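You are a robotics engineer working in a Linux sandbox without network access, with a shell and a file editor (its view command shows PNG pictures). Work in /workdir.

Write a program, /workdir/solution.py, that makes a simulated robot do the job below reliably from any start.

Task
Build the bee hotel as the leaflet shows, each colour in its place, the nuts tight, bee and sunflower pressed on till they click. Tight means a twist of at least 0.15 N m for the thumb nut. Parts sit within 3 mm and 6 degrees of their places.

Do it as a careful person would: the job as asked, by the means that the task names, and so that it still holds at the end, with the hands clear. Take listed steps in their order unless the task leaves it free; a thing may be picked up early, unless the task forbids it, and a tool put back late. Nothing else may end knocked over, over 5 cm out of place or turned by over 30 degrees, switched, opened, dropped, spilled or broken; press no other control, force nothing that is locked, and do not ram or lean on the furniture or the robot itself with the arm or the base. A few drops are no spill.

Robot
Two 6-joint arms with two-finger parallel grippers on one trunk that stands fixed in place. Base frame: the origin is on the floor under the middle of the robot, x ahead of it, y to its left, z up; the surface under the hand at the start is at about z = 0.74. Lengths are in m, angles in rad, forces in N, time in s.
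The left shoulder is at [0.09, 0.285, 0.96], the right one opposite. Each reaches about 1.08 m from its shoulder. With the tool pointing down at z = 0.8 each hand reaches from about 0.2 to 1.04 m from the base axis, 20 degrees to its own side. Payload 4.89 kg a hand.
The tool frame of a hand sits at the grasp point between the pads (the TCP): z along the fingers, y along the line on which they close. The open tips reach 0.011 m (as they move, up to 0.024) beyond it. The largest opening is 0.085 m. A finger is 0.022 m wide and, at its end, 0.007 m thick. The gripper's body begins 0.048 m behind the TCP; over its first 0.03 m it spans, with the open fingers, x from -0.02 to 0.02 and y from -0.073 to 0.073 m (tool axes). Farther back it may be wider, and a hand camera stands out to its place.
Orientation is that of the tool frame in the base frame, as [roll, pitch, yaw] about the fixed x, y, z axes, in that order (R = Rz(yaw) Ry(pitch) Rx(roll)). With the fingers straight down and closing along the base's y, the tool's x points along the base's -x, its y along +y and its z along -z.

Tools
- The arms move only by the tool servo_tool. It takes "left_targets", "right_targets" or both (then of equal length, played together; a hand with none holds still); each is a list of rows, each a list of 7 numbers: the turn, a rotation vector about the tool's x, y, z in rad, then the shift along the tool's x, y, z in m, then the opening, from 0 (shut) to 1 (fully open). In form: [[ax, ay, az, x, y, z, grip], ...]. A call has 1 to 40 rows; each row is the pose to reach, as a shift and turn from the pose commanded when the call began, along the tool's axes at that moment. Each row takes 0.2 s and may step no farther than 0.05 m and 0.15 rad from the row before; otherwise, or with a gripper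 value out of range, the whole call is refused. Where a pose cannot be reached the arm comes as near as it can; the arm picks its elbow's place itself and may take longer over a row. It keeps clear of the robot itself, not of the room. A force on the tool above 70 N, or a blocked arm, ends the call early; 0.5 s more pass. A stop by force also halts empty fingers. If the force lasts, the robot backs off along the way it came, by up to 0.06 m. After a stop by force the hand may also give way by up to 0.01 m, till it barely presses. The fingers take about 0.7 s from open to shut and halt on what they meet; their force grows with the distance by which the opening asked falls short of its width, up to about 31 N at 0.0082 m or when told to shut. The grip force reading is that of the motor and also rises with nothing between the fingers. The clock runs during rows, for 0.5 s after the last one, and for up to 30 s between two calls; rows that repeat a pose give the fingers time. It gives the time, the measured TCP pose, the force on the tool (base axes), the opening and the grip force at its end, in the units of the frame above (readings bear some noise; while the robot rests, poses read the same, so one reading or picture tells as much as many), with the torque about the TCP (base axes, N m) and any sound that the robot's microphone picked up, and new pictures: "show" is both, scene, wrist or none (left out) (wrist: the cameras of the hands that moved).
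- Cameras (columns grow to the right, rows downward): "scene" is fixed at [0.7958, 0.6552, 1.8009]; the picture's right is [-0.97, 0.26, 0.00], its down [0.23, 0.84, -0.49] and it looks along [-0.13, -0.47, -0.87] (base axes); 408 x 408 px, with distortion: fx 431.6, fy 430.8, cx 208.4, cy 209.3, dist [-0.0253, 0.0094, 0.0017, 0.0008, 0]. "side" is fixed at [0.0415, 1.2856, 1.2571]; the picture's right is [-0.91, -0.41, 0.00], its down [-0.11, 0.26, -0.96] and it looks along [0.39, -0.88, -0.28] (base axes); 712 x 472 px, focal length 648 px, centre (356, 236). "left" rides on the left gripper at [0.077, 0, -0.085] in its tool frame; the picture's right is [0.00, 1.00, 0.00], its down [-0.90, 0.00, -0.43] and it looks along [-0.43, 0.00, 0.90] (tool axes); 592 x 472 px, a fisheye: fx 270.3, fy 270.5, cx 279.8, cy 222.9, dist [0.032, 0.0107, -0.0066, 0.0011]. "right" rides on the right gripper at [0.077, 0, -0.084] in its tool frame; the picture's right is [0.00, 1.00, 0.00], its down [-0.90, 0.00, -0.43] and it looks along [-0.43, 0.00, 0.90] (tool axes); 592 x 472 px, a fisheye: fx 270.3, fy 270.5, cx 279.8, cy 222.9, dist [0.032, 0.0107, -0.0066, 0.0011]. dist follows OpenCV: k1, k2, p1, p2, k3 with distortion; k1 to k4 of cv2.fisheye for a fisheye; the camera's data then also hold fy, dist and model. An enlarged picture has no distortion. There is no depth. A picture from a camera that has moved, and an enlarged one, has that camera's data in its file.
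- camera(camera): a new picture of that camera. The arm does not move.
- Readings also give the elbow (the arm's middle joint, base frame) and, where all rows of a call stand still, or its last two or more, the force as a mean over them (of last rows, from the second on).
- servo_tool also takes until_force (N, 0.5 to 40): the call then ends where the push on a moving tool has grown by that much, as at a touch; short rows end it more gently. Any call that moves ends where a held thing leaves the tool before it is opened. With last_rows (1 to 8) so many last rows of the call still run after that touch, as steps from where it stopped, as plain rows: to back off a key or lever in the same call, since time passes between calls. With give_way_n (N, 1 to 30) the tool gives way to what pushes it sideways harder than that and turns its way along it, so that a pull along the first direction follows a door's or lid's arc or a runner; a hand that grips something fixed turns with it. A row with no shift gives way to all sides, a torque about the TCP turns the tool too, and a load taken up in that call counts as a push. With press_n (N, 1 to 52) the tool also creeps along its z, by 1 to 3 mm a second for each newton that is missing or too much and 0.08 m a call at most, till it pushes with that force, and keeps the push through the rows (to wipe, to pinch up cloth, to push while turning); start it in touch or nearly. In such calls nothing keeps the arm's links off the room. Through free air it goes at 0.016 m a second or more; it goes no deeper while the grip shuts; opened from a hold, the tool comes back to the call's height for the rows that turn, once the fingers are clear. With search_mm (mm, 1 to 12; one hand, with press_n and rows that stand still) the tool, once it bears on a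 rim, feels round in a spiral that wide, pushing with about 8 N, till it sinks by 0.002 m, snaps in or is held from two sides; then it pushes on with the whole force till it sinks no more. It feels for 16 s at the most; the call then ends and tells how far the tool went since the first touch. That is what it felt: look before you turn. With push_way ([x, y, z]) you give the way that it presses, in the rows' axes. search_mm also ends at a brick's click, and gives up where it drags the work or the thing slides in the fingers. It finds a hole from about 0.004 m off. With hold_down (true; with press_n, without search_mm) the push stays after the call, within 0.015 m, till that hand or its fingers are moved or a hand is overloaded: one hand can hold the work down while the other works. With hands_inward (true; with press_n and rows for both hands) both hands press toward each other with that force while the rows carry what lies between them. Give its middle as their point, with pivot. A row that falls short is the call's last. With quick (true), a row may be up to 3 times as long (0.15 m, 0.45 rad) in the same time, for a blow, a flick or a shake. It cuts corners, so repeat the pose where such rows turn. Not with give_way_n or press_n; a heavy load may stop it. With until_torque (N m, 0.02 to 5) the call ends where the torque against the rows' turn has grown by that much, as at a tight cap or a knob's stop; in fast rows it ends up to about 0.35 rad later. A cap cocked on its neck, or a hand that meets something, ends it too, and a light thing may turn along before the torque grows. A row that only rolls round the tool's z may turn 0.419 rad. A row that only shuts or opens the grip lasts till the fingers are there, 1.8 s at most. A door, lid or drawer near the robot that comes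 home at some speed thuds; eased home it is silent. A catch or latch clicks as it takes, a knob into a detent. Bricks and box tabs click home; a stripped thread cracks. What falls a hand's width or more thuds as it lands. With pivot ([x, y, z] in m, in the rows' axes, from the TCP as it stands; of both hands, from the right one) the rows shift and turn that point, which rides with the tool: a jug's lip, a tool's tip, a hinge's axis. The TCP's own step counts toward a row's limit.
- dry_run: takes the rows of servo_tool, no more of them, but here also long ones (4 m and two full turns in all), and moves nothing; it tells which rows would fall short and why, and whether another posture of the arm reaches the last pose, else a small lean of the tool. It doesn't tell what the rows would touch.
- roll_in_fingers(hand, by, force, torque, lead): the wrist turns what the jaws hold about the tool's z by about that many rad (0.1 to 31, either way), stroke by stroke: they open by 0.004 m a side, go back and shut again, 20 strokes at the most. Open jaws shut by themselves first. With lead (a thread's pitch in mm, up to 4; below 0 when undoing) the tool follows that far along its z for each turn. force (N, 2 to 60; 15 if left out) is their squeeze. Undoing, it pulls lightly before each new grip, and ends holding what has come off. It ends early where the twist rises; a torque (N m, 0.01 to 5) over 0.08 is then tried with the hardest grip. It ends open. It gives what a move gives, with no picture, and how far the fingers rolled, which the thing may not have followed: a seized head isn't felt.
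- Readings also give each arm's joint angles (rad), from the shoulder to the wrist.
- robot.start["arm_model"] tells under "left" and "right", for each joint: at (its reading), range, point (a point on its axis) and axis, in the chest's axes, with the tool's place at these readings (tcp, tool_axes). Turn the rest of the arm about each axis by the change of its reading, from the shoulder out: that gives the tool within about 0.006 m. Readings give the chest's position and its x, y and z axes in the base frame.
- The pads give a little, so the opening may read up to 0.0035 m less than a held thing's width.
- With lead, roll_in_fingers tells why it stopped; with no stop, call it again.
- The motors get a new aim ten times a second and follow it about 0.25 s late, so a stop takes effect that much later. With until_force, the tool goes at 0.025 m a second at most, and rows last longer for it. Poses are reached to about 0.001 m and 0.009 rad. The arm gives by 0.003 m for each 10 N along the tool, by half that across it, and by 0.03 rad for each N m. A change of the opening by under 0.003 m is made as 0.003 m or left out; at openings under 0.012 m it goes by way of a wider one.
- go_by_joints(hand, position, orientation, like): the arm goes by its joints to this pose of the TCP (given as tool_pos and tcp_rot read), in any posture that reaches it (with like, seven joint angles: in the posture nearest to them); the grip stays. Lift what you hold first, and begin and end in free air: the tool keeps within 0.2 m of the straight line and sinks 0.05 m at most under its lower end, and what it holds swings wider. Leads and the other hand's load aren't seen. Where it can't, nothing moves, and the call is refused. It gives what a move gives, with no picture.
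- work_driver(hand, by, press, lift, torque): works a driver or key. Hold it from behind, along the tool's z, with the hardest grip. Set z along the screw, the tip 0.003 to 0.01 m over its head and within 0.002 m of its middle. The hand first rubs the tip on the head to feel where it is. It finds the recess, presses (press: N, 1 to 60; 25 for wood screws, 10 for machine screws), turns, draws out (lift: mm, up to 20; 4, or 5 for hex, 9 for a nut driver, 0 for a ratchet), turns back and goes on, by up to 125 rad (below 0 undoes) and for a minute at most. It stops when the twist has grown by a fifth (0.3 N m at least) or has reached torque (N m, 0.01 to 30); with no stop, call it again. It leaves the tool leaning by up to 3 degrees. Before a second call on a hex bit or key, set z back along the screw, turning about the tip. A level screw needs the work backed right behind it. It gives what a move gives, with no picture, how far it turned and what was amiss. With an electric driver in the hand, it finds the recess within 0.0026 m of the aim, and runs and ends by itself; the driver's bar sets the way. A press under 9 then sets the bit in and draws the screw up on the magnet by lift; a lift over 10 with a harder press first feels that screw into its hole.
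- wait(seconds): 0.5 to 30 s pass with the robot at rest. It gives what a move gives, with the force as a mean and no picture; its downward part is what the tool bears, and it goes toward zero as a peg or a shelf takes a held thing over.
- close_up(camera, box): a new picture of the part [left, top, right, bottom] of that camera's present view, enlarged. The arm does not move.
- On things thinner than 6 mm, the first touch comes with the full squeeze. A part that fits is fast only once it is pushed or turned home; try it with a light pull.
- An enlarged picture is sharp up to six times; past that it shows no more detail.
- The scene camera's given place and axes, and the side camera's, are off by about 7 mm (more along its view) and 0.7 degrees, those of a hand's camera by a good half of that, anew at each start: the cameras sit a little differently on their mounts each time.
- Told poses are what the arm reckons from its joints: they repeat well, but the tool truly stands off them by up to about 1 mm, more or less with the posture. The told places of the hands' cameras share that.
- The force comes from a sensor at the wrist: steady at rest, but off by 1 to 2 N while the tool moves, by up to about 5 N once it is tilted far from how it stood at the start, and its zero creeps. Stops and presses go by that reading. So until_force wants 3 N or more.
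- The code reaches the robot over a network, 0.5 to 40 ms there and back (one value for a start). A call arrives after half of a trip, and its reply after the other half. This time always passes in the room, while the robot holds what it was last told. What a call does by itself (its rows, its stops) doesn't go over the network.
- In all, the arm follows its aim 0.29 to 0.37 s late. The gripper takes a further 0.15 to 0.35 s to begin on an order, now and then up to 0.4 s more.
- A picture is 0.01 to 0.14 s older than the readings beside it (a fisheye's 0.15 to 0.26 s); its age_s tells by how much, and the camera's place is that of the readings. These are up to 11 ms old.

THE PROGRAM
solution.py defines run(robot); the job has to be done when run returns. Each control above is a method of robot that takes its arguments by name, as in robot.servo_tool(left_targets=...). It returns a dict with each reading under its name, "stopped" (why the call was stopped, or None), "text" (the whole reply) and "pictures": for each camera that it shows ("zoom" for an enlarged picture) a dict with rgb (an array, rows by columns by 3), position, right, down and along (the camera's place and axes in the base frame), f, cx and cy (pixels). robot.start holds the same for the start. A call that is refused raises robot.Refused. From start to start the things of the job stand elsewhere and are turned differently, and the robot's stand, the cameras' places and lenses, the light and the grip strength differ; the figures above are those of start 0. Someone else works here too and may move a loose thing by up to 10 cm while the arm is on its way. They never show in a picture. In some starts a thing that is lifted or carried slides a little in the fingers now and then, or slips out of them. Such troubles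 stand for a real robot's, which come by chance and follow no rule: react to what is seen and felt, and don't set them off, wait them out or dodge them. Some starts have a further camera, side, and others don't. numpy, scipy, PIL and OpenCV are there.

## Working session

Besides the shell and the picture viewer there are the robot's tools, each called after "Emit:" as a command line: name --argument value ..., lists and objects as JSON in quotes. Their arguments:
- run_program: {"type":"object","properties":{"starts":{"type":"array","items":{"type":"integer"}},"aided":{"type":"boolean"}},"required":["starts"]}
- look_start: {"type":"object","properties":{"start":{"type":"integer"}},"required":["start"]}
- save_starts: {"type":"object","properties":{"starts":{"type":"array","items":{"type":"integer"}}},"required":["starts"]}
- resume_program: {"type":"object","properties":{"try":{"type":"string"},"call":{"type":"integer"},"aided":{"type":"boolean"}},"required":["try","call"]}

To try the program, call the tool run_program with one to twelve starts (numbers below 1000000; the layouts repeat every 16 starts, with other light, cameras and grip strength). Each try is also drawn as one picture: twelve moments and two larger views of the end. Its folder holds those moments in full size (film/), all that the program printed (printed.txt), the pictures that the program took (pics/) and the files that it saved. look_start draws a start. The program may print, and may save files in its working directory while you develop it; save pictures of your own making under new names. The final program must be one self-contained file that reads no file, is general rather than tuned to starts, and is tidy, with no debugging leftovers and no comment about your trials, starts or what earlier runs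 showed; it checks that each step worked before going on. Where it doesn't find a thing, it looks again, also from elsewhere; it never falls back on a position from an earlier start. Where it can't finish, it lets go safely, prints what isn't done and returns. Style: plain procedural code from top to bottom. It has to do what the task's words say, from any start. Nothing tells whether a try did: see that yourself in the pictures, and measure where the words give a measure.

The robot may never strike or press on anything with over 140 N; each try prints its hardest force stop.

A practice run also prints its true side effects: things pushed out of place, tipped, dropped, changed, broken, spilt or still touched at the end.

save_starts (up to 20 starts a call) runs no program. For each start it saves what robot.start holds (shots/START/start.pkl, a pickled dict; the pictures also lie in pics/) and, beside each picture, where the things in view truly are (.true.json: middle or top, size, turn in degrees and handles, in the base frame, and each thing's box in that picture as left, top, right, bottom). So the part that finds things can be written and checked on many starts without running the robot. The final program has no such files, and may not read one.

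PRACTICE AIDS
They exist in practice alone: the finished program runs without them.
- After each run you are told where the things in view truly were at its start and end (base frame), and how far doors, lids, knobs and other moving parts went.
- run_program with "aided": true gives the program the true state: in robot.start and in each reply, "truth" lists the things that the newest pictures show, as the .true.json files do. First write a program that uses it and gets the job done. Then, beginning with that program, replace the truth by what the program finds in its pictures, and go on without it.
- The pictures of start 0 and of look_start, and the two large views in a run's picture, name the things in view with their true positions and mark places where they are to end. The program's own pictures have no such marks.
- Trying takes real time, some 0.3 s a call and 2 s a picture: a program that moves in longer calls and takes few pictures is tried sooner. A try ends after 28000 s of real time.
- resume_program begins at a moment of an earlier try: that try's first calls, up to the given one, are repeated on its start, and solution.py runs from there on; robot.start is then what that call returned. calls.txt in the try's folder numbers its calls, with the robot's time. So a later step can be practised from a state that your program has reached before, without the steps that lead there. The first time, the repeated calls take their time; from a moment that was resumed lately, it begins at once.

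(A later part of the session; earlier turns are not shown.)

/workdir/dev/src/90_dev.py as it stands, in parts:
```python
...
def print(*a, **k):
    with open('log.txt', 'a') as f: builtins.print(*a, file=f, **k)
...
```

View /workdir/pics/end_046.png

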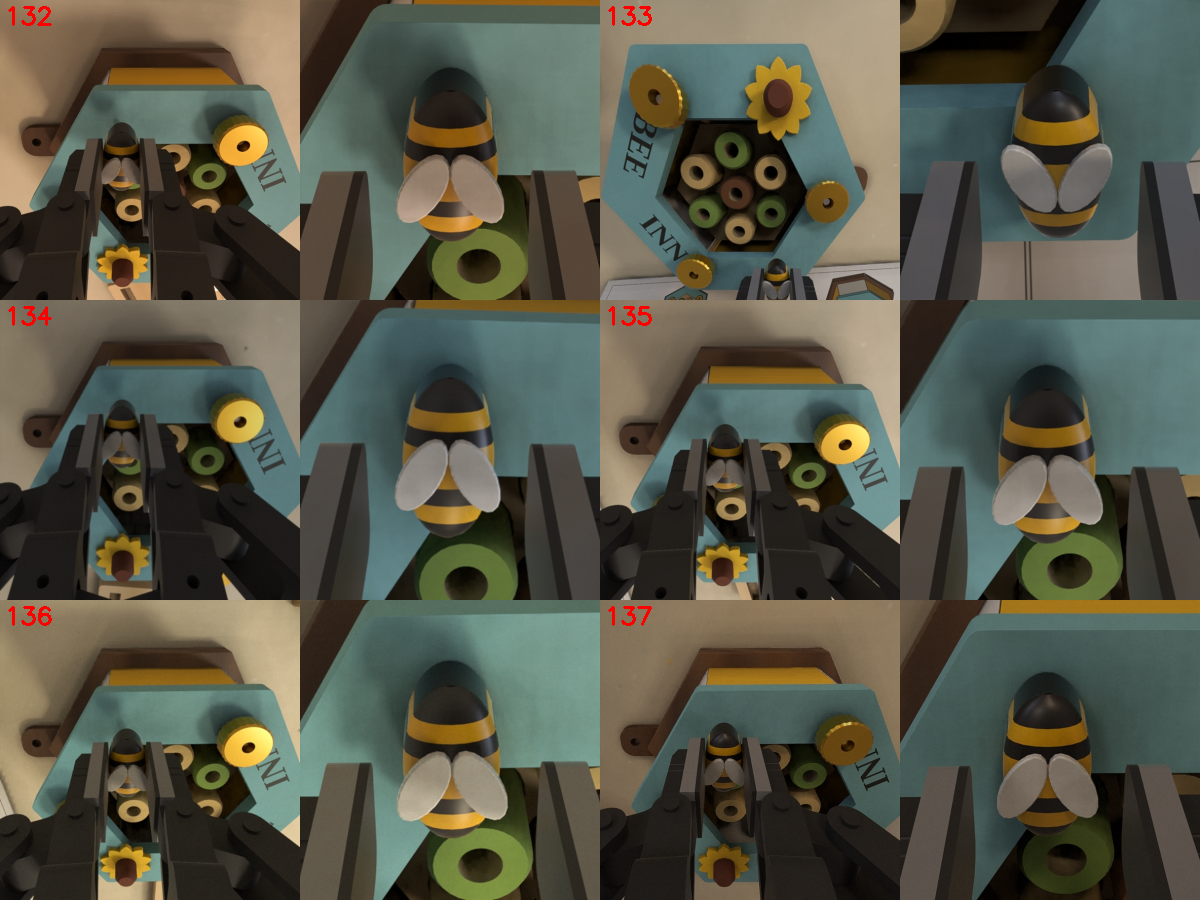

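View /workdir/pics/end_all.png

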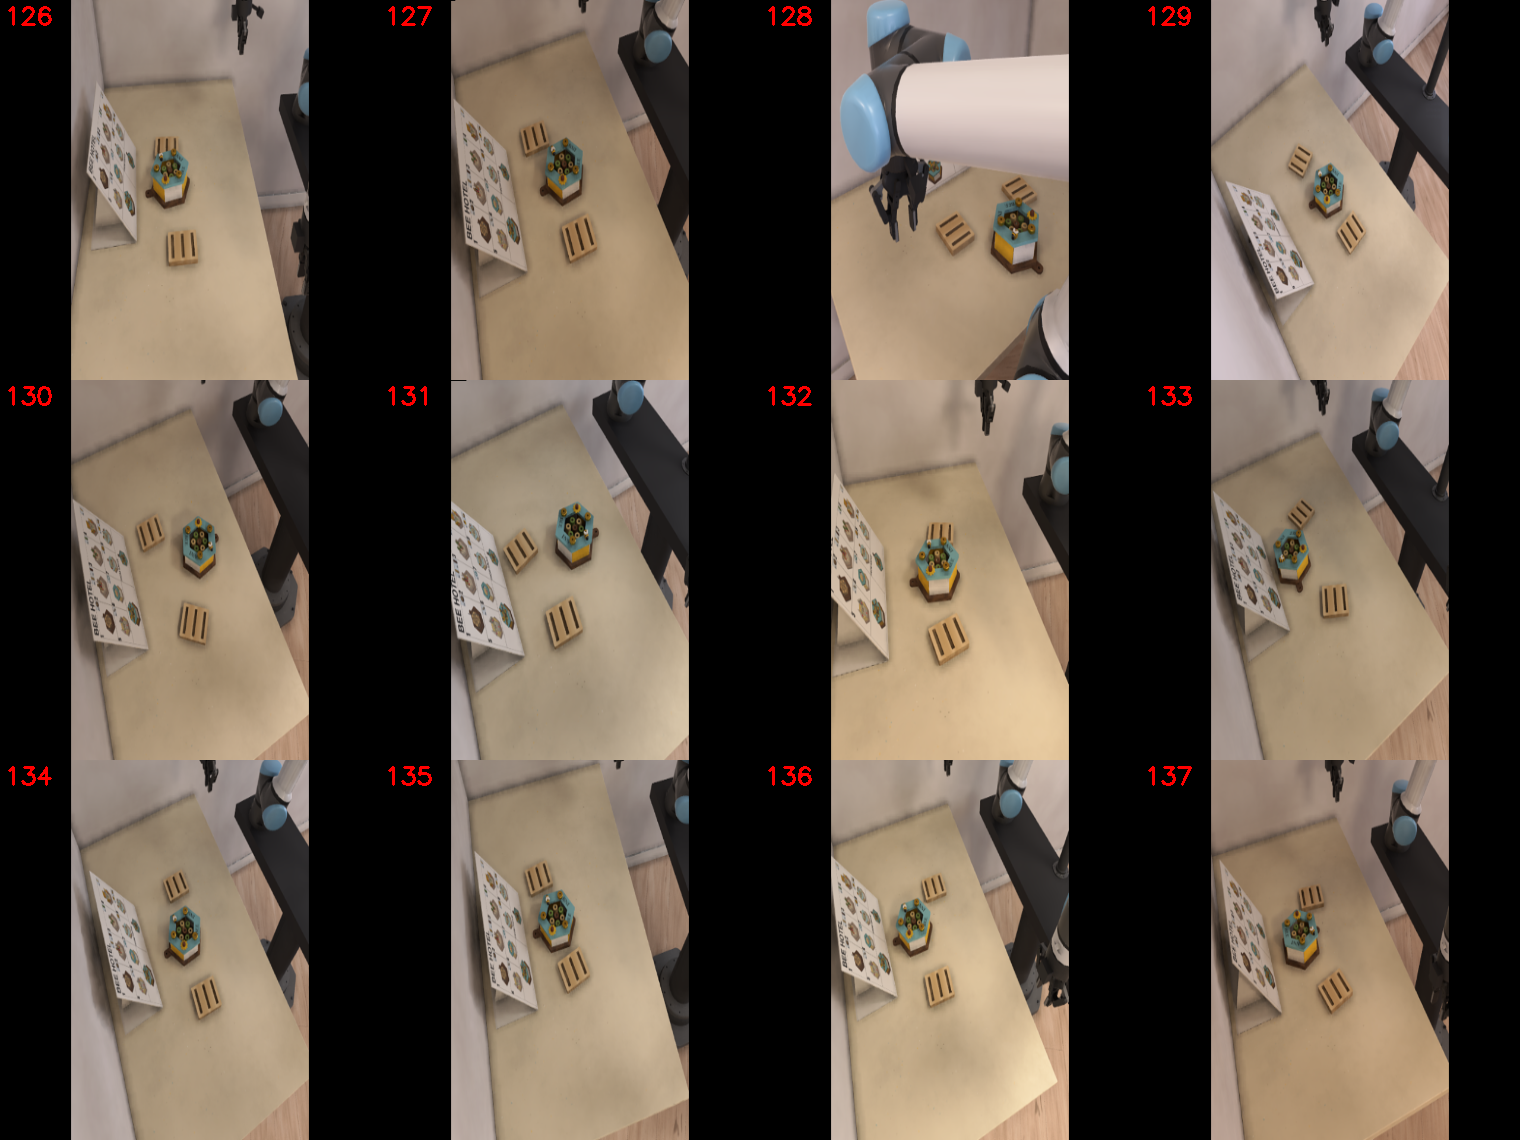

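```bash
cd /workdir; cat > dev/truthcheck.py <<'E'
import numpy as np
# board x y yaw | brown, beige, green, beige, green, beige, green (x y) | 3 yellow, 3 white, rim (x y yaw) | nut x y
T = {
126:"818 -164 -80 805 -167 777 -157 833 -176 811 -195 782 -186 827 -149 800 -139 817 -231 10 855 -124 130 743 -145 -110 867 -189 70 793 -102 -170 755 -209 -50 805 -167 -79 765 -120",
127:"665 -106 -85 652 -108 677 -91 679 -119 626 -95 649 -78 654 -137 628 -124 657 -172 4 706 -70 125 593 -79 -115 711 -135 64 646 -42 -175 598 -144 -56 652 -107 -85 714 -102",
128:"478 -10 99 491 -7 468 -26 514 11 486 21 464 2 519 -18 496 -36 481 57 -171 440 -49 -51 553 -31 69 430 15 -111 501 -72 9 542 33 129 492 -7 99 513 50",
129:"736 -86 -108 724 -81 704 -60 695 -88 714 -110 743 -104 752 -77 733 -54 703 -144 -18 788 -69 101 680 -33 -138 766 -131 42 744 -20 162 659 -95 -78 723 -82 -108 782 -101",
130:"629 -31 99 642 -28 619 -46 646 -58 637 0 615 -18 668 -39 665 -10 632 36 -171 591 -70 -51 703 -52 69 580 -6 -111 653 -93 9 693 13 129 642 -28 99 664 29",
131:"540 -38 84 552 -39 576 -57 579 -27 526 -51 529 -22 556 -10 549 -69 559 26 174 493 -67 -66 606 -78 54 500 -1 -126 546 -105 -6 612 -13 114 552 -39 84 578 -96",
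132:"728 -211 -97 715 -209 691 -192 688 -221 711 -238 738 -227 741 -198 719 -180 707 -275 -7 775 -184 113 663 -170 -127 767 -249 53 722 -144 173 655 -236 -67 715 -209 -97 776 -217",
133:"778 -143 -5 776 -156 760 -181 793 -132 764 -130 748 -154 805 -159 789 -183 842 -162 86 748 -97 -154 740 -210 -34 814 -102 145 712 -151 -95 805 -215 26 777 -156 -5 721 -183",
134:"732 -136 -87 719 -136 744 -120 718 -107 693 -123 745 -150 720 -166 695 -152 722 -202 3 774 -101 122 661 -106 -118 777 -166 63 717 -71 -178 664 -171 -58 719 -136 -87 780 -133",
135:"832 -139 -91 818 -139 844 -125 819 -110 794 -123 794 -153 818 -167 844 -153 818 -204 -1 876 -107 119 762 -105 -121 875 -171 59 820 -73 179 762 -170 -61 819 -138 -91 788 -191",
136:"781 -71 -93 768 -70 744 -54 742 -84 795 -57 793 -86 767 -100 770 -42 766 -136 -3 827 -41 117 714 -34 -122 824 -106 57 772 -5 177 710 -100 -63 769 -71 -93 740 -16",
137:"725 -153 115 736 -148 724 -121 749 -173 766 -149 707 -145 720 -172 753 -123 708 -88 -155 699 -201 -35 802 -153 85 671 -142 -95 764 -207 25 774 -94 145 737 -148 115 681 -173"}
P=lambda r,a:r*np.exp(1j*np.radians(a))
for s,t in T.items():
    v=list(map(float,t.split())); yaw=v[2]; o=complex(*v[:2])-P(12.8,yaw+90); v=v[3:]; d=[]; e=[]
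    for r,a0,n in [(0,0,2)]+[(29,0,2),(29,60,2)]*3+[(65.5,0,3)]*3+[(65.5,60,3)]*3+[(0,0,3),(61.5,90,2)]:
        q,v=v[:n],v[n:]
        dist,a=min((abs(complex(*q[:2])-o-P(r,yaw+a0+k)),a0+k) for k in (0,120,240)); d.append(dist)
        if n==3: e.append(abs((q[2]-yaw-(a+90 if r else 0)+180)%360-180))
    print(s,'worst %.1f mm, %.0f deg'%(max(d),max(e)))
E
python3 dev/truthcheck.py; md5sum solution.py; grep -c . runs/04[56]_start*/printed.txt | tr '\n' ' '
```

```text
126 worst 1.6 mm, 1 deg
127 worst 1.3 mm, 1 deg
128 worst 1.7 mm, 0 deg
129 worst 1.7 mm, 1 deg
130 worst 1.3 mm, 0 deg
131 worst 1.1 mm, 0 deg
132 worst 1.3 mm, 0 deg
133 worst 1.5 mm, 1 deg
134 worst 1.4 mm, 1 deg
135 worst 1.6 mm, 0 deg
136 worst 1.2 mm, 1 deg
137 worst 1.2 mm, 0 deg
8b093954ff716e2fe46a33cb0600a765  solution.py
runs/045_start126/printed.txt:3 runs/045_start127/printed.txt:1 runs/045_start128/printed.txt:1 runs/045_start129/printed.txt:1 runs/045_start130/printed.txt:1 runs/045_start131/printed.txt:2 runs/046_start132/printed.txt:2 runs/046_start133/printed.txt:1 runs/046_start134/printed.txt:2 runs/046_start135/printed.txt:1 runs/046_start136/printed.txt:2 runs/046_start137/printed.txt:2 
```

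```bash
cd /workdir && md5sum solution.py && wc -l solution.py && python3 -c "import ast;ast.parse(open('solution.py').read());print('parses')"
```

```text
8b093954ff716e2fe46a33cb0600a765  solution.py
1884 solution.py
parses
```

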